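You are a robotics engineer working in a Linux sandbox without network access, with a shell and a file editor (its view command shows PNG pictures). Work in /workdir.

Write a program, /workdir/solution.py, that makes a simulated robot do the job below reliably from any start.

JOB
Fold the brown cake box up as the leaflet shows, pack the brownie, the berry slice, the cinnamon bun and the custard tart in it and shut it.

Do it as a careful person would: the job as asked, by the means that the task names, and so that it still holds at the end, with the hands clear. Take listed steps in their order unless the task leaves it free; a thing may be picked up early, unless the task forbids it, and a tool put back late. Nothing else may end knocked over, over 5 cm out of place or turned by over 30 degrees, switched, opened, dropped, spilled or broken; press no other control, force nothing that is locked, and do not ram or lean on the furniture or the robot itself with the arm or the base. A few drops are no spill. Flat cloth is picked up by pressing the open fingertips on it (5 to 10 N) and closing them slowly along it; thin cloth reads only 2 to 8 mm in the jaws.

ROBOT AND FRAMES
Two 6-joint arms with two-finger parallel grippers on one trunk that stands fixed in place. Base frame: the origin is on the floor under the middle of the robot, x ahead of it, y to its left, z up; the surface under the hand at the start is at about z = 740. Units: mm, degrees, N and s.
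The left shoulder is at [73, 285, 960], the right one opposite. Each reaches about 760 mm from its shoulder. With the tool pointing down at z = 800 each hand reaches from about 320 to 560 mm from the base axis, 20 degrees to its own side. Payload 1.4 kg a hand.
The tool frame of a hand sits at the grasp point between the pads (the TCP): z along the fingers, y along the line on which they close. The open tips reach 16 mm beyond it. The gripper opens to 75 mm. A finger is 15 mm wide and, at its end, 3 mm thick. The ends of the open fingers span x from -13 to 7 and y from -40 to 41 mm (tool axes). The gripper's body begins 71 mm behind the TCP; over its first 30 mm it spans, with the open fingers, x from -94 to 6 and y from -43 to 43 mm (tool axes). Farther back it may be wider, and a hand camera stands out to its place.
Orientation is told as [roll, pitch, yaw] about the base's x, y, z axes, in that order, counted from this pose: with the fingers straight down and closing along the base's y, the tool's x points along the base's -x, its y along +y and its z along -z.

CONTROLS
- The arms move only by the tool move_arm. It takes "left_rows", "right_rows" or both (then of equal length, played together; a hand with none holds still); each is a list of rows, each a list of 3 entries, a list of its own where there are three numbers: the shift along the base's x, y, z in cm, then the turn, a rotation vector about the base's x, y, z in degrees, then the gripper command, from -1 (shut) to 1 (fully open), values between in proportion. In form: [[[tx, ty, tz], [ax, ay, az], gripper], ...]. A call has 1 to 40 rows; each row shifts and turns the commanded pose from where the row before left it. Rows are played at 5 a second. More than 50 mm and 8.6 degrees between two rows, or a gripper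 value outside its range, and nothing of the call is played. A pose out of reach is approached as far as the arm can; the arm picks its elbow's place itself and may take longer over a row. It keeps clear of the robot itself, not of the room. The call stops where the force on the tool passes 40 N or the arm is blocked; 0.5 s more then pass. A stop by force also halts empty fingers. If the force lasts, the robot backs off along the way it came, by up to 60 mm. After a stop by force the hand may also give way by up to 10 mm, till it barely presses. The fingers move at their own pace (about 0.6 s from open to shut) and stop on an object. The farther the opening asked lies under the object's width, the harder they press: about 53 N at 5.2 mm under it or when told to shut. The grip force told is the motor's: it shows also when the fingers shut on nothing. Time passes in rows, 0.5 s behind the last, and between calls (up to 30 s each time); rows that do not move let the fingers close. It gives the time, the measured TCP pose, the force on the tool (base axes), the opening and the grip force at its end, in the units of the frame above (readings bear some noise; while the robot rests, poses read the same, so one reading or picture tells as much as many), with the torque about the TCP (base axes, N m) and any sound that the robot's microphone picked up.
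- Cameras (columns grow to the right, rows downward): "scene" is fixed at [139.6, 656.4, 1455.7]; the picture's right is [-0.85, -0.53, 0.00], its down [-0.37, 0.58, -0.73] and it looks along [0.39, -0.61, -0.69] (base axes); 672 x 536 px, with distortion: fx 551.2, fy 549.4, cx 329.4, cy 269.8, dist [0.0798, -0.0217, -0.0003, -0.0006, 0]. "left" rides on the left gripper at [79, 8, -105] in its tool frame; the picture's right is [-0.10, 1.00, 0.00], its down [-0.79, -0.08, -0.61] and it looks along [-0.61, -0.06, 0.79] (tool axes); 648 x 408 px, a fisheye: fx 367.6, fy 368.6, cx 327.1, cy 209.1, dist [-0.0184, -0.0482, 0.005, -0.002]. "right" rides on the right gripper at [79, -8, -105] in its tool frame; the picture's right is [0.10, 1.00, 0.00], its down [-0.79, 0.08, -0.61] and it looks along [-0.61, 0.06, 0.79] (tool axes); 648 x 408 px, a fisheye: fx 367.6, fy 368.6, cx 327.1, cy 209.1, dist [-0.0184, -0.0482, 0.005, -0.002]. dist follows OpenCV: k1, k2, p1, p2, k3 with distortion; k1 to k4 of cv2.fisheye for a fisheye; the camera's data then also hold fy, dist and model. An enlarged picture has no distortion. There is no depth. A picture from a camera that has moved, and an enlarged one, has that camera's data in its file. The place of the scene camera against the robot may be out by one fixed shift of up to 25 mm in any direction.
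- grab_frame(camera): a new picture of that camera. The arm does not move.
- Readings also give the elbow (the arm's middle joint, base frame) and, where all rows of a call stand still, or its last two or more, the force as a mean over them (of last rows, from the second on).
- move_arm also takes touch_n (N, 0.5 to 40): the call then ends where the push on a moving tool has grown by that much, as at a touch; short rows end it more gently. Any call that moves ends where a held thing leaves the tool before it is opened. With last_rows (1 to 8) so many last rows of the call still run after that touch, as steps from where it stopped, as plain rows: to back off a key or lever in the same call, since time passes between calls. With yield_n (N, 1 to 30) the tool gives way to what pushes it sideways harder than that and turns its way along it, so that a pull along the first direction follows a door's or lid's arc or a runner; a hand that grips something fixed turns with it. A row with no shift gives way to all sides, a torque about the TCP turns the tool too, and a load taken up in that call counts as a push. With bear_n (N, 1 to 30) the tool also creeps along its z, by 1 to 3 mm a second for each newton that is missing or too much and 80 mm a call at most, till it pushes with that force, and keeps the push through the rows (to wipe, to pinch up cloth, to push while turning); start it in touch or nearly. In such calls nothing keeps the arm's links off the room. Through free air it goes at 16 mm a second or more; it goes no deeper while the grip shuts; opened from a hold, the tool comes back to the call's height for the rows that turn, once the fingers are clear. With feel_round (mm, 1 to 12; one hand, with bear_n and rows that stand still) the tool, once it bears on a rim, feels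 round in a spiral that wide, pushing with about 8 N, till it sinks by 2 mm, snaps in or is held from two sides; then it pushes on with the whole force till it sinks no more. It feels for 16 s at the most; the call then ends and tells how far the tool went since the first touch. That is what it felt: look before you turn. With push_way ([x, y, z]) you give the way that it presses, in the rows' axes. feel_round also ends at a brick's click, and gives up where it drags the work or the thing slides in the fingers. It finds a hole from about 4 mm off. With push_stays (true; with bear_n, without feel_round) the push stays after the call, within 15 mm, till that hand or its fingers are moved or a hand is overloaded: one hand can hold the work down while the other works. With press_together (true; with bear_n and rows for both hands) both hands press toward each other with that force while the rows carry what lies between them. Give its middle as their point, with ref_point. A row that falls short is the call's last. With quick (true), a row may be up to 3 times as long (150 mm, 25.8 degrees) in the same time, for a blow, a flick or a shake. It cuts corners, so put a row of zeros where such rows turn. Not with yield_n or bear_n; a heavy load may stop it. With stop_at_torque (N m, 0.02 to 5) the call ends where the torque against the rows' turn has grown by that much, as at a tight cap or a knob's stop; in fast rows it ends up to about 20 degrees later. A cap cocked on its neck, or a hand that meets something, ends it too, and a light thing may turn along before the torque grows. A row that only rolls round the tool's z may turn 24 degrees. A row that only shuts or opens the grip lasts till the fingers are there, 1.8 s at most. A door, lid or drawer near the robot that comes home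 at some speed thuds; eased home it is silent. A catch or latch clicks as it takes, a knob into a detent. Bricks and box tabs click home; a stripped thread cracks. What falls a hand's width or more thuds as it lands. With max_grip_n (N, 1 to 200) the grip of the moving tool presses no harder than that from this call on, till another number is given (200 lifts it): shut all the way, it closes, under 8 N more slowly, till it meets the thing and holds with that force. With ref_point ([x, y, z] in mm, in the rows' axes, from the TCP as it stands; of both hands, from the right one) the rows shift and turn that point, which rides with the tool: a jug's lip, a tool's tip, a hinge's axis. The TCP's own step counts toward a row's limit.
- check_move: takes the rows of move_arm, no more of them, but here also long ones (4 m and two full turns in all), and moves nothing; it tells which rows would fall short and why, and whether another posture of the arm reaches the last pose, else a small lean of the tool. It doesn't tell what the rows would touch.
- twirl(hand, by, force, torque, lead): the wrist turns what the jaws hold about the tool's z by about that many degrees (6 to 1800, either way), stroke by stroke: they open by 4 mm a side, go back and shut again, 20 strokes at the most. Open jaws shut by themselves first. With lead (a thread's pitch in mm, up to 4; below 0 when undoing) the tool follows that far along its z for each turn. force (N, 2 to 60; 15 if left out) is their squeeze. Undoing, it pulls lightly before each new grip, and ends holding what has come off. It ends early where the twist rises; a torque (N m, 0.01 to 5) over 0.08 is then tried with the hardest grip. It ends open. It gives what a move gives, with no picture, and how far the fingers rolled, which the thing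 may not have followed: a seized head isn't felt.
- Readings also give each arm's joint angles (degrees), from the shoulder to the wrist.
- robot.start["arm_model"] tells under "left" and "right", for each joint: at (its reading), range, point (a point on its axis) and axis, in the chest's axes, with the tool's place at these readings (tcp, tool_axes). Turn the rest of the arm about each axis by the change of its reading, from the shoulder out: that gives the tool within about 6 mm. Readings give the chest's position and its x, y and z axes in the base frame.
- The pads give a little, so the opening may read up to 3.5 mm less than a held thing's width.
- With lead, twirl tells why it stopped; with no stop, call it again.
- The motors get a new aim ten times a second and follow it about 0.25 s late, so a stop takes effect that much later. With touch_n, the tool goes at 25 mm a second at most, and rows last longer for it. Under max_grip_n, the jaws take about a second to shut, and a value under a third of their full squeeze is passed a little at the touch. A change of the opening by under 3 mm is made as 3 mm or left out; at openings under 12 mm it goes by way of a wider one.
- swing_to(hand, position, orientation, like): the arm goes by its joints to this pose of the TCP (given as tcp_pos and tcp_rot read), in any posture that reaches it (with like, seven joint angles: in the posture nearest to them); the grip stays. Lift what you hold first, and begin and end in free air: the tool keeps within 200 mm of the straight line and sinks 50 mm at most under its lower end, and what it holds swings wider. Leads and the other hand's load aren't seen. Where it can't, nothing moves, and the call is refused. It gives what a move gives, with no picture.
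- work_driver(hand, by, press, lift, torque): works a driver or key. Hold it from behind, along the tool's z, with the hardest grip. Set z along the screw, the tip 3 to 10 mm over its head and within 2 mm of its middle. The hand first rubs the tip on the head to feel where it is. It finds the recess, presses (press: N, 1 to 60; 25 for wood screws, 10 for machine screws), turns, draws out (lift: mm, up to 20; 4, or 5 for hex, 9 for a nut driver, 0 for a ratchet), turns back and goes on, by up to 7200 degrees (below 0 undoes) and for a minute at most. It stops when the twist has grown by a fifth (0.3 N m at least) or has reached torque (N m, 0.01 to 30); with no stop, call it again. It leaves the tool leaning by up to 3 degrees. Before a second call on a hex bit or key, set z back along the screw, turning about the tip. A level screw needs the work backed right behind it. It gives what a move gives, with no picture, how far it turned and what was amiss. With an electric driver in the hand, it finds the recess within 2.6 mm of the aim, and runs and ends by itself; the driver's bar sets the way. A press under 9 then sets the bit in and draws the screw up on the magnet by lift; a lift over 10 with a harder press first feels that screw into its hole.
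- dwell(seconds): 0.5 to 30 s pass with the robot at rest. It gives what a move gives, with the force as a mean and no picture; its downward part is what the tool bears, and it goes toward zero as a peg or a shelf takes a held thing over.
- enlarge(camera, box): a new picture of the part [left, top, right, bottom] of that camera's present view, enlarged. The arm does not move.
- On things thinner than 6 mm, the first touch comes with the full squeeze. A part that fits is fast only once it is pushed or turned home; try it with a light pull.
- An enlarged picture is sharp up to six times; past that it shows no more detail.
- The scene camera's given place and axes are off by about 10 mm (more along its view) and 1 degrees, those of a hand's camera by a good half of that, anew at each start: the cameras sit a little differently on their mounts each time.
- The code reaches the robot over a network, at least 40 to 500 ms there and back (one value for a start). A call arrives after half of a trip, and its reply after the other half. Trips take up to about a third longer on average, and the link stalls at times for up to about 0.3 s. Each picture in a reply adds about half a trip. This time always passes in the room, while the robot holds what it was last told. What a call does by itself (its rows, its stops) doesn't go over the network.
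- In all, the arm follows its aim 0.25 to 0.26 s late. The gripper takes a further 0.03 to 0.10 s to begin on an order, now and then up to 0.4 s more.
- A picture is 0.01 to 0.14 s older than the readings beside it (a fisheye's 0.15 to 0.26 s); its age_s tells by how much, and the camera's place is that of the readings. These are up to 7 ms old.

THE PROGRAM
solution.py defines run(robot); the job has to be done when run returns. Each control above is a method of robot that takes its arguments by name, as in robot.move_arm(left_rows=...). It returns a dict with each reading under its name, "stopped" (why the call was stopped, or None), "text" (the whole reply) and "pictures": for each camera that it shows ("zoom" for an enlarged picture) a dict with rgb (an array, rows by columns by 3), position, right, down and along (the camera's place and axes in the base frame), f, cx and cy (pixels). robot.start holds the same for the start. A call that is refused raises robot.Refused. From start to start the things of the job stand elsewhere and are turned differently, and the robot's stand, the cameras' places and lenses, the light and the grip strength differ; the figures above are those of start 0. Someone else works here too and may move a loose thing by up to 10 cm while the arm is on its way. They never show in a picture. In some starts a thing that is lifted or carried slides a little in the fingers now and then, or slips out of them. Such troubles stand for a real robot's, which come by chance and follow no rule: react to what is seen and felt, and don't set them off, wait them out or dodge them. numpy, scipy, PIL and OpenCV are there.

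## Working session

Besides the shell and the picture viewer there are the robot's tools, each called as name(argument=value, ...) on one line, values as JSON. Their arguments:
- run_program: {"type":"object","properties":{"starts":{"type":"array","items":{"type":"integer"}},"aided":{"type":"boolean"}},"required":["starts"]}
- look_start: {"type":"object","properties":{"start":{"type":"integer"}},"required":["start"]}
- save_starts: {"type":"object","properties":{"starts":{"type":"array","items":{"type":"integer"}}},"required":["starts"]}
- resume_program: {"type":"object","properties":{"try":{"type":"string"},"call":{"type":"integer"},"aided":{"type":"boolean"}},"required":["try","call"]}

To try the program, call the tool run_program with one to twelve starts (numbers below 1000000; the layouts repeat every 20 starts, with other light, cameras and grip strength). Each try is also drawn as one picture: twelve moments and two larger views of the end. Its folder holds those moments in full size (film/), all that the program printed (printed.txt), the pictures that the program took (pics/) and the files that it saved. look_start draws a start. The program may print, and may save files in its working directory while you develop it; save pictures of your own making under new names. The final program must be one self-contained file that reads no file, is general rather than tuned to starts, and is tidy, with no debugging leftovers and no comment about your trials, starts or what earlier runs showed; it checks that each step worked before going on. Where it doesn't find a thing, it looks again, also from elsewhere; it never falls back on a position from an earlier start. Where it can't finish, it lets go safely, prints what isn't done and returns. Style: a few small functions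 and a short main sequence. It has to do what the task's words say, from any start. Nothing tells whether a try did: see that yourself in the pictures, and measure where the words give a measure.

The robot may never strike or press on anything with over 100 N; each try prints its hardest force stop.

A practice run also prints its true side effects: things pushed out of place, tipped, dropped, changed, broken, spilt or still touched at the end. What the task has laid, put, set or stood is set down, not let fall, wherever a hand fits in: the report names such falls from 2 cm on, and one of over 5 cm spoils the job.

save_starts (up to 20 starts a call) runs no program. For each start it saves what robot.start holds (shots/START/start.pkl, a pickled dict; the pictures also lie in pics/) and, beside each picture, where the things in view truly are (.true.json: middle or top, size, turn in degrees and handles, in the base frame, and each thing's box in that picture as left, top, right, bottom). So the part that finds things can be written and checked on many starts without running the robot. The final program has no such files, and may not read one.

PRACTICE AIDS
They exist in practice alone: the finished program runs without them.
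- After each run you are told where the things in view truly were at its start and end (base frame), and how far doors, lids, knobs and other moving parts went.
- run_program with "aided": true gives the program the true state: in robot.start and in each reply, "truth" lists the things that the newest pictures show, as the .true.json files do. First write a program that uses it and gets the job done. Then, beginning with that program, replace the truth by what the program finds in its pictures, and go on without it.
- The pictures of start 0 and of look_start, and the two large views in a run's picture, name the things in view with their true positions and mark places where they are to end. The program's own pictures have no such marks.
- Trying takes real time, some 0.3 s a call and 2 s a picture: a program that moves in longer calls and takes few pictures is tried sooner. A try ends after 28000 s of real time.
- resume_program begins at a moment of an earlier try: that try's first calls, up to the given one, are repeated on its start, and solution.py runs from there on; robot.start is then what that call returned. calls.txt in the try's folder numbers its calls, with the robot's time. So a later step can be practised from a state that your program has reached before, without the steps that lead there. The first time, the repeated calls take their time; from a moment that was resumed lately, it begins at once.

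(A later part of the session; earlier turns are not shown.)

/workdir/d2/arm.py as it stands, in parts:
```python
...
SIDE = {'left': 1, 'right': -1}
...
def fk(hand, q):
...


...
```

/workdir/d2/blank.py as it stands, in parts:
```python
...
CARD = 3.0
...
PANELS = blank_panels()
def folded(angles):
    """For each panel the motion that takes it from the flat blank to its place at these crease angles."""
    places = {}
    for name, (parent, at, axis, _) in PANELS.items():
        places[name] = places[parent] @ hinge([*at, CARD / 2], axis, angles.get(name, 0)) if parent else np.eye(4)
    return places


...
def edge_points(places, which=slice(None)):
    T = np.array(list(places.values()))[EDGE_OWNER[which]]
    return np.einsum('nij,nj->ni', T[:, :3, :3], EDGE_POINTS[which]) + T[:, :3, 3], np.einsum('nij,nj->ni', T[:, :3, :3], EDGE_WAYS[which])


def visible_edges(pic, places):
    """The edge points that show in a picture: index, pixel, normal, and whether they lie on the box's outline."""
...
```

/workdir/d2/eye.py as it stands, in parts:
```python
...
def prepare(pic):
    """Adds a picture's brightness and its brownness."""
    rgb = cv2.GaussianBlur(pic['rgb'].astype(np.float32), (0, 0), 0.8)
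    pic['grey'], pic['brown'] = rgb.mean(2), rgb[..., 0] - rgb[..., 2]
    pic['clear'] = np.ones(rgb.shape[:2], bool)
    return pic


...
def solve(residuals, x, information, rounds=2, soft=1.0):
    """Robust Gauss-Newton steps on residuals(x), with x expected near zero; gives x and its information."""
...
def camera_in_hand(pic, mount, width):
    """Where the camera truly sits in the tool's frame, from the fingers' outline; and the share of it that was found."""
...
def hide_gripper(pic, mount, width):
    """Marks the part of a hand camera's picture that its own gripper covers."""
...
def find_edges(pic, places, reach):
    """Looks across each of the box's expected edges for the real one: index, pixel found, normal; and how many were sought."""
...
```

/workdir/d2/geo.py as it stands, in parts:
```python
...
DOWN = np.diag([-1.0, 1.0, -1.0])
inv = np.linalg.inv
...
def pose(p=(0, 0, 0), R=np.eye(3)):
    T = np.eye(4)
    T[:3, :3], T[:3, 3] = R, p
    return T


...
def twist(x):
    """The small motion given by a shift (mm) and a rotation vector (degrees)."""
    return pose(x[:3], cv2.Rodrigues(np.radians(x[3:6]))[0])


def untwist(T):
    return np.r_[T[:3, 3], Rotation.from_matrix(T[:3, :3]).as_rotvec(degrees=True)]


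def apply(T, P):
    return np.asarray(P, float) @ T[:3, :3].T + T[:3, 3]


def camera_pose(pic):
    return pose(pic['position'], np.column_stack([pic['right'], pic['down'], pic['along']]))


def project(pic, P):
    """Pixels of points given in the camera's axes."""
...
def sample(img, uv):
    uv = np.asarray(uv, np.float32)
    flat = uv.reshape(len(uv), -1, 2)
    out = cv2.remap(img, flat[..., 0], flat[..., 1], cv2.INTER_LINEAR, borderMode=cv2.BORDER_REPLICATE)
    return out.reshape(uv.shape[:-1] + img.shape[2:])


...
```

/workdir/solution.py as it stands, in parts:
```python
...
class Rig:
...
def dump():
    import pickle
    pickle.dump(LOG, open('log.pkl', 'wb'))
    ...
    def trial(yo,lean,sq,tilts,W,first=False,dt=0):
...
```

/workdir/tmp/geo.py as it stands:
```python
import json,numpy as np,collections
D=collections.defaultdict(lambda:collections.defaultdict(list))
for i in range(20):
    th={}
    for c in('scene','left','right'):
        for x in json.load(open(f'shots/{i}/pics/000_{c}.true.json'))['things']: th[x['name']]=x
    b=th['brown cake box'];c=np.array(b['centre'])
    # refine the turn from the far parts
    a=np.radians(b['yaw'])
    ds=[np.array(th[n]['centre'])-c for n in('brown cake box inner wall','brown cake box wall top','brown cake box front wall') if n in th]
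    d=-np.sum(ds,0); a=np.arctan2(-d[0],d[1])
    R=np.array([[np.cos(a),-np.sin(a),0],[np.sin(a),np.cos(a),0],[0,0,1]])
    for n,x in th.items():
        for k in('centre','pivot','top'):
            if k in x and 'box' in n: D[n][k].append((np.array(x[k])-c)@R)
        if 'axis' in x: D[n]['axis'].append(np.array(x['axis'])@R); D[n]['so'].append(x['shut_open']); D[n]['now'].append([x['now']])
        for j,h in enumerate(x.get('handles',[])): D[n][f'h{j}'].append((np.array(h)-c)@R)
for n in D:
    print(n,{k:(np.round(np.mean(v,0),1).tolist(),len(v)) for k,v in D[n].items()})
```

```bash
cd /workdir
cat > d2/belief.py <<'E'


# ---------------------------------------------------------------- what is known

CREASES = [name for name in PANELS if name != 'floor' and name[0] != 'tab']
SLACK = np.array([1.3, 1.3, 1.3, 0.3, 0.3, 0.3])
TABLE = 740.0


class Belief:
    """One Gaussian over the errors of the arms and the scene camera, the box's place and its crease angles."""

    def __init__(self):
        spreads = {'box': [150, 150, 4, 0.2, 0.2, 30], 'scene': [15, 15, 15, 1, 1, 1], **{name: [0.05] for name in CREASES}}
        for hand in SIDE:
            spreads[hand], spreads[hand, 'slack'] = [1, 1, 1, 2, 2, 2, 5, 5, 3], SLACK
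        ends = np.cumsum([len(s) for s in spreads.values()])
        self.at = {name: np.arange(end - len(s), end) for (name, s), end in zip(spreads.items(), ends)}
        self.mean, self.cov = np.zeros(ends[-1]), np.diag(np.concatenate(list(spreads.values()))**2)
        self.mean[self.at['box'][:3]] = 380, 120, TABLE

    def box(self, m=None):
        return twist((self.mean if m is None else m)[self.at['box']])

    def angles(self, m=None):
        return {name: (self.mean if m is None else m)[self.at[name][0]] for name in CREASES}

    def spread(self, name):
        return np.sqrt(np.diag(self.cov)[self.at[name]])

    def error(self, hand, q):
        """The matrix that gives, from the mean, how far the tool truly lies from its reading at these joint angles."""
        T, points, axes = chain(hand, q)
        A = np.zeros((6, len(self.mean)))
        shift = np.vstack([np.radians(np.cross(axes, T[:3, 3] - points)), np.eye(3)])
        A[:, self.at[hand]] = np.hstack([shift @ T[:3, :3], np.vstack([axes, np.zeros((3, 3))]) @ T[:3, :3]]).T
        A[:, self.at[hand, 'slack']] = np.eye(6)
        return A

    def loosen(self, name, spread, keep=1.0):
        i = self.at[name]
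        self.mean[i] *= keep
        self.cov[i] *= keep
        self.cov[:, i] *= keep
        self.cov[i, i] += np.square(spread)

    def expect(self, crease, angle, spread):
        self.loosen(crease, spread, keep=0)
        self.mean[self.at[crease]] = angle

    def places(self, m, camera):
        T = inv(camera(m)) @ self.box(m)
        return {name: T @ place for name, place in folded(self.angles(m)).items()}

    def fit(self, pic, camera, start, reaches):
        """Fits the box's edges to a picture; camera(mean) is its pose. Gives mean, covariance, edges matched and sought."""
        x, H = start - self.mean, inv(self.cov)
        for reach in reaches:
            i, goal, n, sought = find_edges(pic, self.places(self.mean + x, camera), reach)

            def residuals(x):
                return ((project(pic, edge_points(self.places(self.mean + x, camera), i)[0]) - goal) * n).sum(1)

            if len(i) < 10:
                return self.mean, self.cov, 0, max(sought, 1)
            x, H = solve(residuals, x, inv(self.cov), rounds=1, soft=max(reach / 5, 0.7))
        return self.mean + x, inv(H), int((np.abs(residuals(x)) < 1.2).sum()), sought

    def search(self, pic, camera, span):
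        """The mean with the box shifted and turned to where its outline best parts brown from not brown."""
        places = folded(self.angles())
        P = np.vstack([apply(places[name], np.c_[np.mean(PANELS[name][3], 0) * 0.25 + np.array(PANELS[name][3]) * 0.75, np.full(len(PANELS[name][3]), CARD)]) for name in ['floor'] + CREASES])
        brown = cv2.GaussianBlur((pic['brown'] > 0.25 * (pic['grey'] + 10)).astype(np.float32), (0, 0), 3)
        unknown = ~pic['clear'] | (pic['grey'] < 0.45 * np.median(pic['grey'][brown > 0.5])) if brown.max() > 0.5 else pic['clear']
        score = np.pad(np.where(unknown, 0.6, brown), 1, constant_values=0.6).astype(np.float32)
        shifts = np.stack(np.meshgrid(*[np.arange(-span, span + 1, 10.0)] * 2, [0]), -1).reshape(-1, 3)
        view, best = inv(camera(self.mean)), (-1, None)
        for turn in range(-48, 49, 4):
            m = self.mean.copy()
            m[self.at['box'][5]] += turn
            fits = sample(score, project(pic, apply(view, apply(self.box(m), P) + shifts[:, None])) + 1).mean(1)
            m[self.at['box'][:3]] += shifts[fits.argmax()]
            best = max(best, (fits.max(), m), key=lambda b: b[0])
        return best[1]
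E
cat > d2/rig.py <<'E'


# ---------------------------------------------------------------- the robot

TIP = np.array([0, 0, 16.0])


class Trouble(Exception):
    """A step did not work."""


class Rig:
    """The robot, moved by where its hands truly are."""

    def __init__(self, robot):
        self.robot, self.last, self.belief = robot, robot.start, Belief()
        self.command = {hand: self.reading(hand) for hand in SIDE}
        self.opening = {hand: 75.0 for hand in SIDE}
        self.told = {hand: inv(self.reading(hand)) @ camera_pose(robot.start['pictures'][hand]) for hand in SIDE}
        self.mount, self.looked_from = {}, dict(self.command)

    def reading(self, hand):
        return pose(self.last[hand + '_tcp_pos'], Rotation.from_euler('xyz', self.last[hand + '_tcp_rot'], degrees=True).as_matrix() @ DOWN)

    def joints(self, hand):
        return np.delete(np.array(self.last[hand + '_joint angles'], float), 2)

    def width(self, hand):
        return min(75.0, self.last[hand + '_width'])

    def tool(self, hand):
        """Where the tool truly is."""
        return self.reading(hand) @ twist(self.belief.error(hand, self.joints(hand)) @ self.belief.mean)

    def joints_for(self, hand, T):
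        q = ik(hand, T)
        for _ in range(2):
            if np.isnan(q[0]):
                raise Trouble(f'the {hand} hand cannot reach {T[:3, 3].round()}')
            q = ik(hand, T @ inv(twist(self.belief.error(hand, q) @ self.belief.mean)))
        if np.isnan(q[0]):
            raise Trouble(f'the {hand} hand cannot reach {T[:3, 3].round()}')
        return q

    def aim(self, hand, T, force=None, at=TIP):
        """The pose to command so that the soft arm comes to T, pushing with that force at that point of the tool."""
        q = self.joints_for(hand, T)
        return fk(hand, q if force is None else q + torques(hand, q, force, at) / STIFFNESS)

    def rows(self, hand, way, step, turn):
        """Rows that lead through a list of (commanded pose, opening)."""
        rows = []
        for T, opening in way:
            shift = T[:3, 3] - self.command[hand][:3, 3]
            spin = untwist(T @ inv(self.command[hand]))[3:]
            n = int(max(np.linalg.norm(shift) / step, np.linalg.norm(spin) / turn)) + 1
            rows += [[(shift / n / 10).tolist(), (spin / n).tolist(), float(np.clip(opening / 37.5 - 1, -1, 1))]] * n
            self.command[hand], self.opening[hand] = T, opening
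        return rows

    def play(self, ways, step=40, turn=8, wait=0, **options):
        """Moves one hand or both along their ways; false if that was stopped or fell short."""
        rows = {hand: self.rows(hand, way, step, turn) for hand, way in ways.items()}
        count = max(map(len, rows.values())) + wait
        for r in rows.values():
            r += [[[0, 0, 0], [0, 0, 0], r[-1][2]]] * (count - len(r))
        for i in range(0, count, 40):
            self.last = self.robot.move_arm(**{hand + '_rows': r[i:i + 40] for hand, r in rows.items()}, **options)
            note(self, ways)
            if self.last['stopped'] or 'out of reach' in self.last['text']:
                self.command.update({hand: self.reading(hand) for hand in ways})
                return False
        return True

    def go(self, hand, T, opening=None, force=None, at=TIP, **options):
        return self.play({hand: [(self.aim(hand, T, force, at), self.opening[hand] if opening is None else opening)]}, **options)

    def grip(self, hand, opening, **options):
        return self.play({hand: [(self.command[hand], opening)]}, **options)

    def settle(self, hand, T, within=0.8):
        """Takes up what the joints' friction leaves of a move through free air."""
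        for _ in range(4):
            if np.linalg.norm(apply(self.tool(hand), TIP) - apply(T, TIP)) < within:
                break
            q = ik(hand, self.command[hand]) + self.joints_for(hand, T) - ik(hand, self.reading(hand))
            if np.isnan(q[0]) or not self.play({hand: [(fk(hand, q), self.opening[hand])]}):
                break

    def swing(self, hand, T, opening=None):
        """Goes to a pose by turning all joints evenly."""
        q0, q1 = self.joints(hand), self.joints_for(hand, T)
        n = int(np.abs((q1 - q0) / [4.5, 4.5, 5, 7, 7, 7]).max()) + 1
        return self.play({hand: [(fk(hand, q0 + (q1 - q0) * (i + 1) / n), self.opening[hand] if opening is None else opening) for i in range(n)]}, step=48, turn=8.4)

    def picture(self, name):
        """A new picture, and the function that gives its camera's true pose from the belief's mean."""
        self.last = self.robot.grab_frame(camera=name)
        pic = prepare(self.last['pictures'][name])
        if name == 'scene':
            return pic, lambda m: camera_pose(pic) @ twist(m[self.belief.at['scene']])
        if name not in self.mount:
            self.mount[name], share = camera_in_hand(pic, self.told[name], self.width(name))
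            print('mount', name, untwist(inv(self.told[name]) @ self.mount[name]), share)
        hide_gripper(pic, self.mount[name], self.width(name))
        read, error = camera_pose(pic) @ inv(self.told[name]), self.belief.error(name, self.joints(name))
        moved = untwist(inv(self.looked_from[name]) @ read)
        keep = 0.9 * np.exp(-np.linalg.norm(moved / [150, 150, 150, 40, 40, 40]))
        self.belief.loosen((name, 'slack'), SLACK * np.sqrt(1 - keep**2), keep)
        self.looked_from[name] = read
        return pic, lambda m: read @ twist(error @ m) @ self.mount[name]

    def look(self, name, shifted=2.0, span=0):
        """Brings the belief up to date with a picture of the box, which may have shifted by about that much."""
        pic, camera = self.picture(name)
        belief = self.belief
        belief.loosen('box', np.array([1, 1, 0, 0, 0, 0.4]) * shifted)
        start = belief.search(pic, camera, span) if span else belief.mean
        mean, cov, matched, sought = belief.fit(pic, camera, start, (40, 25, 12, 6, 3) if span or shifted > 4 else (20, 12, 6, 3))
        good = matched > 30 and matched > 0.5 * sought
        if good:
            belief.mean, belief.cov = mean, cov
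        noted(self, name, pic, camera, mean, matched, sought)
        return good
E
cat > d2/dbg.py <<'E'


import pickle
np.set_printoptions(precision=1, suppress=True, linewidth=200)
LOG = []
TRUE = {}
NAMES = {'front wall': 'front', 'wall top': 'rim', 'inner wall': 'inner', 'back wall': 'back', 'lid': 'lid', 'lid flap': 'tuck'}
for _n, _s in (('left', -1), ('right', 1)):
    NAMES.update({_n + ' side': ('side', _s), _n + ' front ear': ('ear', _s, -1), _n + ' back ear': ('ear', _s, 1), _n + ' lid wing': ('wing', _s)})
def short(k): return k if isinstance(k, str) else k[0] + ''.join('-+'[s > 0] for s in k[1:])
def take(r):
    for t in r.get('truth') or []:
        n = t['name'].replace('brown cake box', '').strip()
        TRUE[NAMES.get(n, n or 'box')] = t
def tang(k): return TRUE.get(k, {}).get('now', np.nan)
def tstr(r=None):
    if r: take(r)
    b = TRUE.get('box', {})
    return 'T[%s %s%s %s]' % (' '.join('%.0f' % v for v in b.get('centre', [])), b.get('yaw'), ' tilt%s' % b['tilt'] if b.get('tilt') else '', ' '.join('%s=%.0f' % (short(k), t['now']) for k, t in TRUE.items() if abs(t.get('now', 0)) > .7))
def bstr(b, m=None):
    x = (b.mean if m is None else m)[b.at['box']]
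    return 'B[%.0f %.0f %.1f %.1f %s]' % (*x[:3], x[5], ' '.join('%s=%.0f' % (short(k), a) for k, a in b.angles(m).items() if abs(a) > .7))
def note(rig, ways):
    take(rig.last)
    odd = [l[:160] for l in rig.last['text'].split('\n') if not l.startswith(('left_', 'right_', 'chest', 'clock', 'stops so')) and 'joints allow' not in l]
    if odd: print('  ! %.0f' % rig.last['clock'], odd)
    LOG.append({'r': {k: v for k, v in rig.last.items() if k != 'pictures'}, 'cmd': dict(rig.command)})
def noted(rig, name, pic, camera, mean, matched, sought):
    take(rig.last)
    im = pic['rgb'].copy()
    i, uv, n, outline = visible_edges(pic, rig.belief.places(mean, camera))
    for p, o in zip(uv, outline): cv2.circle(im, tuple((p * 8).astype(int).tolist()), 8, (0, 255, 255) if o else (255, 0, 0), -1, cv2.LINE_AA, 3)
    k = len(LOG); cv2.imwrite('v%03d_%s.jpg' % (k, name), im[:, :, ::-1])
    LOG.append({'r': {k: v for k, v in rig.last.items() if k != 'pictures'}, 'pic': {k: v for k, v in pic.items() if k not in ('grey', 'brown', 'clear')}, 'cam': name, 'mean': mean, 'cov': rig.belief.cov.copy(), 'mount': dict(rig.mount), 'told': rig.told, 'true': dict(TRUE)})
    if VERBOSE: print('  v%03d %s %d/%d' % (k, name, matched, sought), bstr(rig.belief, mean), tstr())
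VERBOSE = True
def tips(rig, h):
    T = inv(rig.belief.box()) @ rig.tool(h); w = rig.width(h)
    return np.round(apply(T, [[0, -w / 2, 16], [0, w / 2, 16]]), 1)
def say(rig, h, what=''):
    r = rig.last
    print(what, '%.0fs' % r['clock'], h[0], *tips(rig, h), 'w%.1f/%.0fN' % (r[h + '_width'], r[h + '_gripper_force']), 'F', np.round(-np.array(r[h + '_ft_force']) @ rig.belief.box()[:3, :3]), tstr())
def run(robot):
    take(robot.start)
    rig = Rig(robot)
    try: trial(rig)
    finally: pickle.dump(LOG, open('log.pkl', 'wb'))
E
cat > d2/mk.sh <<'E'
#!/bin/bash
cd /workdir/d2; cat geo.py arm.py blank.py eye.py belief.py rig.py "$@" dbg.py > ../solution.py; python3 -m py_compile ../solution.py
E
chmod +x d2/mk.sh
cat > tmp/t3.py <<'E'
import os; os.environ['MODS']='geo arm blank eye belief rig dbg'
exec(open('d2/off.py').read())
os.chdir('tmp'); VERBOSE=False
class Fake:
    def __init__(s,st): s.start=st
    def grab_frame(s,camera): return s.start
for i in range(20):
    s,th=start(i); rig=Rig(Fake(s)); t=time.time()
    a=rig.look('left',span=250); b1=bstr(rig.belief); b=rig.look('scene',shifted=0,span=0) 
    print(i,a,b1,b,bstr(rig.belief),th['']['centre'],th['']['yaw'],'%.1f'%(time.time()-t))
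E
python3 tmp/t3.py | grep -v mount
```

```text
0 True B[349 49 741.1 -35.0 ] True B[345 51 742.7 -34.9 ] [326.0, 50.0, 741.0] -36.0 1.0
1 False B[380 120 740.0 0.0 ] True B[322 47 740.1 5.2 ] [342.0, 42.0, 741.0] 4.0 0.8
2 True B[468 118 739.9 16.3 ] True B[467 116 740.3 15.9 ] [469.0, 113.0, 741.0] 15.0 0.9
3 False B[380 120 740.0 0.0 ] False B[380 120 740.0 0.0 ] [283.0, -35.0, 741.0] -13.0 0.9
4 True B[316 143 741.3 22.8 ] True B[316 144 741.6 22.8 ] [300.0, 149.0, 741.0] 22.0 0.8
5 True B[427 241 740.0 0.1 ] True B[427 241 740.3 1.3 ] [423.0, 240.0, 741.0] 2.0 0.9
6 False B[380 120 740.0 0.0 ] False B[380 120 740.0 0.0 ] [374.0, 293.0, 741.0] -22.0 1.0
7 True B[458 48 740.4 -0.6 ] True B[457 41 739.9 -2.3 ] [458.0, 45.0, 741.0] -2.0 0.8
8 True B[430 243 740.5 -11.3 ] True B[428 246 740.8 -10.4 ] [421.0, 246.0, 741.0] -10.0 0.8
9 True B[372 198 739.8 15.5 ] True B[367 200 740.7 17.8 ] [364.0, 199.0, 741.0] 18.0 0.9
10 True B[369 161 740.2 1.4 ] True B[368 162 740.5 2.0 ] [368.0, 164.0, 741.0] 2.0 0.8
11 True B[291 138 740.7 -12.3 ] True B[290 137 740.5 -10.4 ] [282.0, 141.0, 741.0] -10.0 0.8
12 True B[399 192 740.2 -7.0 ] True B[402 187 740.3 -8.3 ] [398.0, 190.0, 741.0] -8.0 0.9
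13 True B[445 237 741.2 24.4 ] True B[442 243 741.1 26.5 ] [431.0, 239.0, 741.0] 26.0 0.8
14 True B[431 109 741.6 28.3 ] True B[426 118 742.0 32.2 ] [407.0, 114.0, 741.0] 32.0 0.9
15 True B[398 178 739.3 10.3 ] True B[400 182 740.9 8.9 ] [407.0, 178.0, 741.0] 9.0 1.0
16 False B[380 120 740.0 0.0 ] False B[380 120 740.0 0.0 ] [338.0, 130.0, 741.0] -20.0 0.8
17 True B[437 271 740.2 -24.6 ] True B[438 270 740.2 -24.7 ] [431.0, 277.0, 741.0] -25.0 0.9
18 True B[381 253 740.8 9.0 ] True B[381 253 741.6 7.6 ] [376.0, 256.0, 741.0] 8.0 1.0
19 True B[421 144 739.7 23.7 ] True B[421 157 739.5 28.1 ] [423.0, 152.0, 741.0] 28.0 0.9
```

```bash
cd /workdir && ls -la . d2 dev tmp | head -120 && wc -l d2/*
```

```text
.:
total 56
drwxr-xr-x 10 agent agent  4096 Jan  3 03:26 .
drwxr-xr-x 22 root  root   4096 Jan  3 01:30 ..
drwxr-xr-x  2 agent agent  4096 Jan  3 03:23 __pycache__
drwxr-xr-x  2 agent agent  4096 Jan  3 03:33 d2
drwxr-xr-x  2 agent agent  4096 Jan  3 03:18 dev
drwxr-xr-x  2 agent agent  4096 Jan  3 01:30 pics
drwxr-xr-x 21 agent agent  4096 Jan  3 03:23 runs
drwxr-xr-x 22 agent agent  4096 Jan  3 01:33 shots
-rw-r--r--  1 agent agent 11855 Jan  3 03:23 solution.py
drwxr-xr-x  3 agent agent  4096 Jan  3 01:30 start0
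drwxr-xr-x  2 agent agent  4096 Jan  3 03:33 tmp

d2:
total 60
drwxr-xr-x  2 agent agent 4096 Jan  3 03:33 .
drwxr-xr-x 10 agent agent 4096 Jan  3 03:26 ..
-rw-r--r--  1 agent agent 2669 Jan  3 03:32 arm.py
-rw-r--r--  1 agent agent 4245 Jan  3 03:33 belief.py
-rw-r--r--  1 agent agent 4976 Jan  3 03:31 blank.py
-rw-r--r--  1 agent agent 2909 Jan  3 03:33 dbg.py
-rw-r--r--  1 agent agent 4554 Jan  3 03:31 eye.py
-rw-r--r--  1 agent agent 3188 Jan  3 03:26 geo.py
-rwxr-xr-x  1 agent agent  146 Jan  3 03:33 mk.sh
-rw-r--r--  1 agent agent 1450 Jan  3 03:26 off.py
-rw-r--r--  1 agent agent 6233 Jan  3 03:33 rig.py

dev:
total 68
drwxr-xr-x  2 agent agent 4096 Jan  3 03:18 .
drwxr-xr-x 10 agent agent 4096 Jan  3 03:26 ..
-rw-r--r--  1 agent agent 1025 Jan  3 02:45 base.py
-rw-r--r--  1 agent agent  822 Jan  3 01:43 dbg.py
-rw-r--r--  1 agent agent  716 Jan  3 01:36 e1.py
-rw-r--r--  1 agent agent 1460 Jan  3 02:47 e2.py
-rw-r--r--  1 agent agent  865 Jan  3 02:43 e3.py
-rw-r--r--  1 agent agent 1383 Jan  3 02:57 e4.py
-rw-r--r--  1 agent agent 1838 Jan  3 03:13 e5.py
-rw-r--r--  1 agent agent 2775 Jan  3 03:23 e6.py
-rw-r--r--  1 agent agent 4556 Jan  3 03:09 kin.py
-rwxr-xr-x  1 agent agent   84 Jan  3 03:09 mk.sh
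-rw-r--r--  1 agent agent 2070 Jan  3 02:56 model.py
-rw-r--r--  1 agent agent  567 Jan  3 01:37 mont.py
-rw-r--r--  1 agent agent 2677 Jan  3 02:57 rig.py
-rw-r--r--  1 agent agent 1588 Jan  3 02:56 util.py

tmp:
total 20896
drwxr-xr-x  2 agent agent    4096 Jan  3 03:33 .
drwxr-xr-x 10 agent agent    4096 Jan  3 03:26 ..
-rw-r--r--  1 agent agent 3015422 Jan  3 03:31 a.png
-rw-r--r--  1 agent agent 2845905 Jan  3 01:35 all0.png
-rw-r--r--  1 agent agent 2737833 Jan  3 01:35 all1.png
-rw-r--r--  1 agent agent 2205062 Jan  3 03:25 b.png
-rw-r--r--  1 agent agent    3370 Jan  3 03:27 fing.pkl
-rw-r--r--  1 agent agent    2924 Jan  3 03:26 fing.py
-rw-r--r--  1 agent agent    1302 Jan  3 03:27 fing2.py
-rw-r--r--  1 agent agent    2339 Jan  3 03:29 fing3.py
-rw-r--r--  1 agent agent    1362 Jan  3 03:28 fing4.py
-rw-r--r--  1 agent agent    1568 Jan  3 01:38 fitout.py
-rw-r--r--  1 agent agent    1110 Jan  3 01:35 geo.py
-rw-r--r--  1 agent agent     594 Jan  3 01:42 kin0.py
-rw-r--r--  1 agent agent 2280738 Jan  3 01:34 leaf0.png
-rw-r--r--  1 agent agent 2270756 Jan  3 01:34 leaf1.png
-rw-r--r--  1 agent agent     777 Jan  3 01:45 maps.py
-rw-r--r--  1 agent agent 2207010 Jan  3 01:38 ortho.png
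-rw-r--r--  1 agent agent     672 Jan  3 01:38 ortho.py
-rw-r--r--  1 agent agent     538 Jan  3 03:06 t.py
-rw-r--r--  1 agent agent  240556 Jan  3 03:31 t1.pkl
-rw-r--r--  1 agent agent    1636 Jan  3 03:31 t1.py
-rw-r--r--  1 agent agent    1931 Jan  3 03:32 t2.py
-rw-r--r--  1 agent agent     473 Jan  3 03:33 t3.py
-rw-r--r--  1 agent agent   64573 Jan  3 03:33 v000_left.jpg
-rw-r--r--  1 agent agent  125064 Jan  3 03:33 v001_scene.jpg
-rw-r--r--  1 agent agent   64575 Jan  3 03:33 v002_left.jpg
-rw-r--r--  1 agent agent   94268 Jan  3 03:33 v003_scene.jpg
-rw-r--r--  1 agent agent   65807 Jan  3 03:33 v004_left.jpg
-rw-r--r--  1 agent agent  108308 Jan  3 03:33 v005_scene.jpg
-rw-r--r--  1 agent agent   78778 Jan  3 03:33 v006_left.jpg
-rw-r--r--  1 agent agent   94772 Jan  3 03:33 v007_scene.jpg
-rw-r--r--  1 agent agent   77981 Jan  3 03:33 v008_left.jpg
-rw-r--r--  1 agent agent  108691 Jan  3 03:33 v009_scene.jpg
-rw-r--r--  1 agent agent   61196 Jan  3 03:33 v010_left.jpg
-rw-r--r--  1 agent agent   84270 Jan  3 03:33 v011_scene.jpg
-rw-r--r--  1 agent agent   66590 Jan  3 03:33 v012_left.jpg
-rw-r--r--  1 agent agent  108896 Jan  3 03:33 v013_scene.jpg
-rw-r--r--  1 agent agent   69837 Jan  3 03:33 v014_left.jpg
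-rw-r--r--  1 agent agent  111452 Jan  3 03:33 v015_scene.jpg
-rw-r--r--  1 agent agent   73280 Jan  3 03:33 v016_left.jpg
-rw-r--r--  1 agent agent  104823 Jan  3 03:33 v017_scene.jpg
-rw-r--r--  1 agent agent   79514 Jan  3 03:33 v018_left.jpg
-rw-r--r--  1 agent agent  113011 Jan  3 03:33 v019_scene.jpg
-rw-r--r--  1 agent agent   66074 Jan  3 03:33 v020_left.jpg
-rw-r--r--  1 agent agent   95210 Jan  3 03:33 v021_scene.jpg
-rw-r--r--  1 agent agent   62832 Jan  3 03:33 v022_left.jpg
-rw-r--r--  1 agent agent   82700 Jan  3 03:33 v023_scene.jpg
-rw-r--r--  1 agent agent   80484 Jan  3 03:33 v024_left.jpg
-rw-r--r--  1 agent agent  123207 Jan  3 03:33 v025_scene.jpg
-rw-r--r--  1 agent agent   78241 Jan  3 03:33 v026_left.jpg
-rw-r--r--  1 agent agent   89170 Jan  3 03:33 v027_scene.jpg
-rw-r--r--  1 agent agent   64868 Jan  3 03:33 v028_left.jpg
-rw-r--r--  1 agent agent   95262 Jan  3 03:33 v029_scene.jpg
-rw-r--r--  1 agent agent   68944 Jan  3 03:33 v030_left.jpg
-rw-r--r--  1 agent agent  117577 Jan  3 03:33 v031_scene.jpg
-rw-r--r--  1 agent agent   64885 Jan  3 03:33 v032_left.jpg
-rw-r--r--  1 agent agent  112571 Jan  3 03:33 v033_scene.jpg
-rw-r--r--  1 agent agent   57460 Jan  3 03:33 v034_left.jpg
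-rw-r--r--  1 agent agent   96188 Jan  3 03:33 v035_scene.jpg
-rw-r--r--  1 agent agent   55397 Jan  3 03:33 v036_left.jpg
-rw-r--r--  1 agent agent   82983 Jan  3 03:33 v037_scene.jpg
-rw-r--r--  1 agent agent   70428 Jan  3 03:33 v038_left.jpg
-rw-r--r--  1 agent agent  101358 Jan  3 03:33 v039_scene.jpg
   56 d2/arm.py
   84 d2/belief.py
   95 d2/blank.py
   47 d2/dbg.py
   88 d2/eye.py
   96 d2/geo.py
    2 d2/mk.sh
   25 d2/off.py
  124 d2/rig.py
  617 total
```

```bash
cd /workdir/d2 && cat geo.py arm.py blank.py
```

```text
import cv2
import numpy as np
from scipy.spatial.transform import Rotation

X, Y, Z = np.eye(3)
DOWN = np.diag([-1.0, 1.0, -1.0])
inv = np.linalg.inv


def unit(v):
    return np.asarray(v, float) / np.linalg.norm(v)


def pose(p=(0, 0, 0), R=np.eye(3)):
    T = np.eye(4)
    T[:3, :3], T[:3, 3] = R, p
    return T


def rot(axis, deg):
    return cv2.Rodrigues(unit(axis) * np.radians(deg))[0]


def hinge(at, axis, deg):
    """The motion that turns things about a line."""
    R = rot(axis, deg)
    return pose(np.asarray(at, float) - R @ at, R)


def twist(x):
    """The small motion given by a shift (mm) and a rotation vector (degrees)."""
    return pose(x[:3], cv2.Rodrigues(np.radians(x[3:6]))[0])


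def untwist(T):
    return np.r_[T[:3, 3], Rotation.from_matrix(T[:3, :3]).as_rotvec(degrees=True)]


def apply(T, P):
    return np.asarray(P, float) @ T[:3, :3].T + T[:3, 3]


def camera_pose(pic):
    return pose(pic['position'], np.column_stack([pic['right'], pic['down'], pic['along']]))


def project(pic, P):
    """Pixels of points given in the camera's axes."""
    k, r = pic['dist'], np.hypot(P[..., 0], P[..., 1]) + 1e-9
    if pic['model'] == 'fisheye':
        t = np.minimum(np.arctan2(r, P[..., 2]), 1.3)
        d = t * (1 + k[0] * t**2 + k[1] * t**4 + k[2] * t**6 + k[3] * t**8)
    else:
        t = r / np.maximum(P[..., 2], r / 1.3)
        d = t * (1 + k[0] * t**2 + k[1] * t**4 + k[4] * t**6)
    return P[..., :2] * (d / r)[..., None] * [pic['f'], pic['fy']] + [pic['cx'], pic['cy']]


def rays(pic, uv):
    """Unit rays, in the camera's axes, through these pixels."""
    t = np.linspace(0, 1.28 if pic['model'] == 'fisheye' else 0.9, 300)
    reach = (project(pic, np.c_[np.sin(t), 0 * t, np.cos(t)])[:, 0] - pic['cx']) / pic['f']
    xy = (np.asarray(uv, float) - [pic['cx'], pic['cy']]) / [pic['f'], pic['fy']]
    r = np.linalg.norm(xy, axis=-1, keepdims=True) + 1e-9
    a = np.interp(r, np.maximum.accumulate(reach), t)
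    return np.concatenate([xy / r * np.sin(a), np.cos(a)], -1)


def sample(img, uv):
    uv = np.asarray(uv, np.float32)
    flat = uv.reshape(len(uv), -1, 2)
    out = cv2.remap(img, flat[..., 0], flat[..., 1], cv2.INTER_LINEAR, borderMode=cv2.BORDER_REPLICATE)
    return out.reshape(uv.shape[:-1] + img.shape[2:])


def along(line, step):
    """Evenly spaced points on a polyline, and its direction at each."""
    pts, ways = [], []
    for a, b in zip(line[:-1], line[1:]):
        n = max(1, round(np.linalg.norm(b - a) / step))
        pts += [a + (b - a) * (i + 0.5) / n for i in range(n)]
        ways += [unit(b - a)] * n
    return np.array(pts), np.array(ways)


def image_normals(pic, P, ways):
    uv = project(pic, P)
    t = project(pic, P + 0.1 * ways) - uv
    return uv, t[:, ::-1] * [1, -1] / (np.linalg.norm(t, axis=1, keepdims=True) + 1e-12)


def best_step(response, s):
    """Place and height of the peak in each row, where nearer peaks count for more."""
    i = np.argmax((response * (1 - 0.4 * np.abs(s) / s[-1]))[:, 1:-1], axis=1) + 1
    a, b, c = (response[np.arange(len(i)), i + k] for k in (-1, 0, 1))
    return s[i] + np.clip((a - c) / np.minimum(2 * (a - 2 * b + c), -1e-6), -1, 1), b


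# ---------------------------------------------------------------- the arms

SIDE = {'left': 1, 'right': -1}
OTHER = {'left': 'right', 'right': 'left'}
LOW, HIGH = np.array([-148, -88, 2, -88, 2, -118.0]), np.array([173, 118, 175, 88, 178, 118.0])
STIFFNESS = np.array([4000, 6000, 6000, 350, 330, 200.0])  # N mm a degree
UPPER, FORE, CRANK, WRIST = 264.0, 245.0, 60.0, 74.0
TCP = np.array([44.0, 0, 166.3])


def chain(hand, q):
    """The tool's pose, and a point and the axis of each joint."""
    s, q = SIDE[hand], np.radians(q)
    e = np.array([np.cos(q[0]), -s * np.sin(q[0]), 0])
    n, foot = np.array([-e[1], e[0], 0]), np.array([60.0, 300.0 * s, 960.0])
    upper, fore, crank, d, up = (np.sin(a) * e + np.cos(a) * Z for a in (q[1], q[1] + q[2], q[1] + q[2] - np.pi / 2, q[1:4].sum(), q[1:4].sum() - np.pi / 2))
    shoulder = foot + 20 * e
    elbow = shoulder + UPPER * upper
    wrist = elbow + FORE * fore + CRANK * crank
    centre, b = wrist + WRIST * d, s * (q[4] - np.pi / 2)
    z = np.cos(b) * d + np.sin(b) * n
    y0 = np.cos(b) * n - np.sin(b) * d
    y, x = np.cos(q[5]) * y0 - s * np.sin(q[5]) * up, -np.cos(q[5]) * up - s * np.sin(q[5]) * y0
    R = np.column_stack([x, y, z])
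    return pose(centre + R @ TCP, R), np.array([foot, shoulder, elbow, wrist, centre, centre]), np.array([-s * Z, n, n, n, s * up, -s * z])


def fk(hand, q):
    return chain(hand, q)[0]


def ik(hand, T):
    """The joint angles for a pose of the tool; NaN where it is out of reach."""
    s, R = SIDE[hand], T[:3, :3]
    w = T[:3, 3] - R @ TCP - [60, 300 * s, 960]
    turn = np.arctan2(w[1], w[0])
    e, n = np.array([np.cos(turn), np.sin(turn), 0]), np.array([-np.sin(turn), np.cos(turn), 0])
    pitch, b = np.arctan2(-R[2, 2], R[:, 2] @ e), np.arcsin(np.clip(R[:, 2] @ n, -1, 1))
    pitch += 2 * np.pi * (pitch < -2)
    d, up = np.cos(pitch) * e - np.sin(pitch) * Z, np.sin(pitch) * e + np.cos(pitch) * Z
    r, h = (w - WRIST * d) @ e - 20, w[2] - WRIST * d[2]
    far, fore = np.hypot(r, h), np.hypot(FORE, CRANK)
    if not 30 < far < UPPER + fore - 1:
        return np.full(6, np.nan)
    a1 = np.arctan2(h, r) + np.arccos((UPPER**2 + far**2 - fore**2) / (2 * UPPER * far))
    a2 = np.arctan2(h - UPPER * np.sin(a1), r - UPPER * np.cos(a1)) - np.arctan2(CRANK, FORE)
    roll = np.arctan2(R[:, 1] @ up, R[:, 1] @ (np.cos(b) * n - np.sin(b) * d))
    return np.degrees([-s * turn, np.pi / 2 - a1, a1 - a2, pitch + a2, np.pi / 2 + s * b, -s * roll])


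def torques(hand, q, force, at):
    """Joint torques (N mm) for a force at a point of the tool."""
    T, points, axes = chain(hand, q)
    return np.cross(axes, apply(T, at) - points) @ force


# ---------------------------------------------------------------- the box
# The box's frame lies on the table under the middle of its floor: x toward the right side, y toward the lid.

CARD = 3.0


def blank_panels():
    """name: (parent, a point of the crease, the crease's axis, outline) on the flat blank."""
    def both(*half):
        return list(half) + [(-u, v) for u, v in half[::-1]]

    panels = {'floor': (None, None, None, both((86.5, -91.5), (86.5, 91.5))),
              'front': ('floor', (0, -91.5), -X, both((87.9, -142.5), (87.9, -91.5))),
              'rim': ('front', (0, -142.5), -X, both((83.7, -149.5), (83.7, -142.5))),
              'inner': ('rim', (0, -149.5), -X, both((80.9, -197.1), (83.5, -149.5))),
              'back': ('floor', (0, 91.5), X, both((86.6, 91.5), (86.6, 142.8))),
              'lid': ('back', (0, 142.8), X, both((82.8, 142.8), (82.8, 315.8))),
              'tuck': ('lid', (0, 315.8), X, both((77.3, 315.8), (65.9, 358.5)))}
    ear = [(90, 88.3), (135.8, 88.3), (135.8, 127.3), (125.4, 147), (90, 147)]
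    wing = [(82.3, 148.9), (91.7, 151), (100.7, 156.6), (108.6, 166.7), (125.5, 196.6), (125.5, 292.4), (82.3, 309.1)]
    for s in (-1, 1):
        def mirror(outline, t=1):
            return [(s * u, t * v) for u, v in outline][::s * t]

        side = mirror([(86.5, -88.3), (137.7, -88.3), (137.7, 88.3), (86.5, 88.3)])
        panels['side', s] = ('floor', (s * 86.5, 0), -s * Y, side)
        panels['ear', s, -1] = (('side', s), (0, -88.3), -X, mirror(ear, -1))
        panels['ear', s, 1] = (('side', s), (0, 88.3), X, mirror(ear))
        panels['wing', s] = ('lid', (s * 82.3, 0), -s * Y, mirror(wing))
        panels['tab', s] = ('inner', (0, -197.1), -X, mirror([(32.1, -199.9), (63.3, -199.9), (64.8, -197.1), (30.2, -197.1)]))
    return panels


PANELS = blank_panels()


def folded(angles):
    """For each panel the motion that takes it from the flat blank to its place at these crease angles."""
    places = {}
    for name, (parent, at, axis, _) in PANELS.items():
        places[name] = places[parent] @ hinge([*at, CARD / 2], axis, angles.get(name, 0)) if parent else np.eye(4)
    return places


def panel_shape(outline):
    """A panel's bounding planes, and points and directions along its edges."""
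    o = np.array(outline + outline[:1], float)
    out = np.array([unit([b[1] - a[1], a[0] - b[0], 0]) for a, b in zip(o, o[1:])])
    planes = np.vstack([np.c_[out, -(out[:, :2] * o[:-1]).sum(1)], [[0, 0, 1, -CARD]], [[0, 0, -1, 0]] * (9 - len(o))])
    edges = [along(np.c_[o, np.full(len(o), z)], 7) for z in (0, CARD)]
    return planes, np.vstack([e[0] for e in edges]), np.vstack([e[1] for e in edges])


SHAPES = {name: panel_shape(panel[3]) for name, panel in PANELS.items()}
EDGE_OWNER = np.concatenate([[i] * len(shape[1]) for i, shape in enumerate(SHAPES.values())])
EDGE_POINTS, EDGE_WAYS = (np.vstack([shape[k] for shape in SHAPES.values()]) for k in (1, 2))


def cast(places, directions):
    """Distance to the first card that each ray from the origin meets, and that card's normal."""
    planes = np.array([SHAPES[name][0] @ inv(T) for name, T in places.items()], np.float32)
    slope = np.einsum('nk,pfk->npf', directions.astype(np.float32), planes[..., :3])
    t = -planes[..., 3] / np.where(np.abs(slope) < 1e-9, 1e-9, slope)
    entries = np.where(slope < 0, t, -np.inf)
    near = entries.max(2)
    near[(near > np.where(slope < 0, np.inf, t).min(2)) | (near < 0)] = np.inf
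    n, first = np.arange(len(near)), near.argmin(1)
    return near[n, first], planes[first, entries[n, first].argmax(1), :3]


def edge_points(places, which=slice(None)):
    T = np.array(list(places.values()))[EDGE_OWNER[which]]
    return np.einsum('nij,nj->ni', T[:, :3, :3], EDGE_POINTS[which]) + T[:, :3, 3], np.einsum('nij,nj->ni', T[:, :3, :3], EDGE_WAYS[which])


def visible_edges(pic, places):
    """The edge points that show in a picture: index, pixel, normal, and whether they lie on the box's outline."""
    P, ways = edge_points(places)
    uv, n = image_normals(pic, P, ways)
    rows, cols = pic['rgb'].shape[:2]
    i = np.flatnonzero((uv > 3).all(1) & (uv < [cols - 4, rows - 4]).all(1) & (P[:, 2] > 0.35 * np.linalg.norm(P, axis=1)))
    i = i[pic['clear'][uv[i, 1].astype(int), uv[i, 0].astype(int)]]
    far = np.linalg.norm(P[i], axis=1)
    i = i[cast(places, P[i] / far[:, None])[0] > far - 0.7]
    if not len(i):
        return i, uv[i], n[i], i > 0
    (da, na), (db, nb) = (cast(places, rays(pic, uv[i] + s * n[i])) for s in (0.7, -0.7))
    wide = [np.isinf(cast(places, rays(pic, uv[i] + s * n[i]))[0]) for s in (4, -4)]
    outline = (np.isinf(da) & wide[0] & np.isfinite(db)) | (np.isinf(db) & wide[1] & np.isfinite(da))
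    n[i[np.isinf(db)]] *= -1
    inside = np.isfinite(da + db) & ~wide[0] & ~wide[1] & (np.abs(np.minimum(da, 1e6) - np.minimum(db, 1e6)) > 8)
    keep = outline | inside
    return i[keep], uv[i[keep]], n[i[keep]], outline[keep]
```

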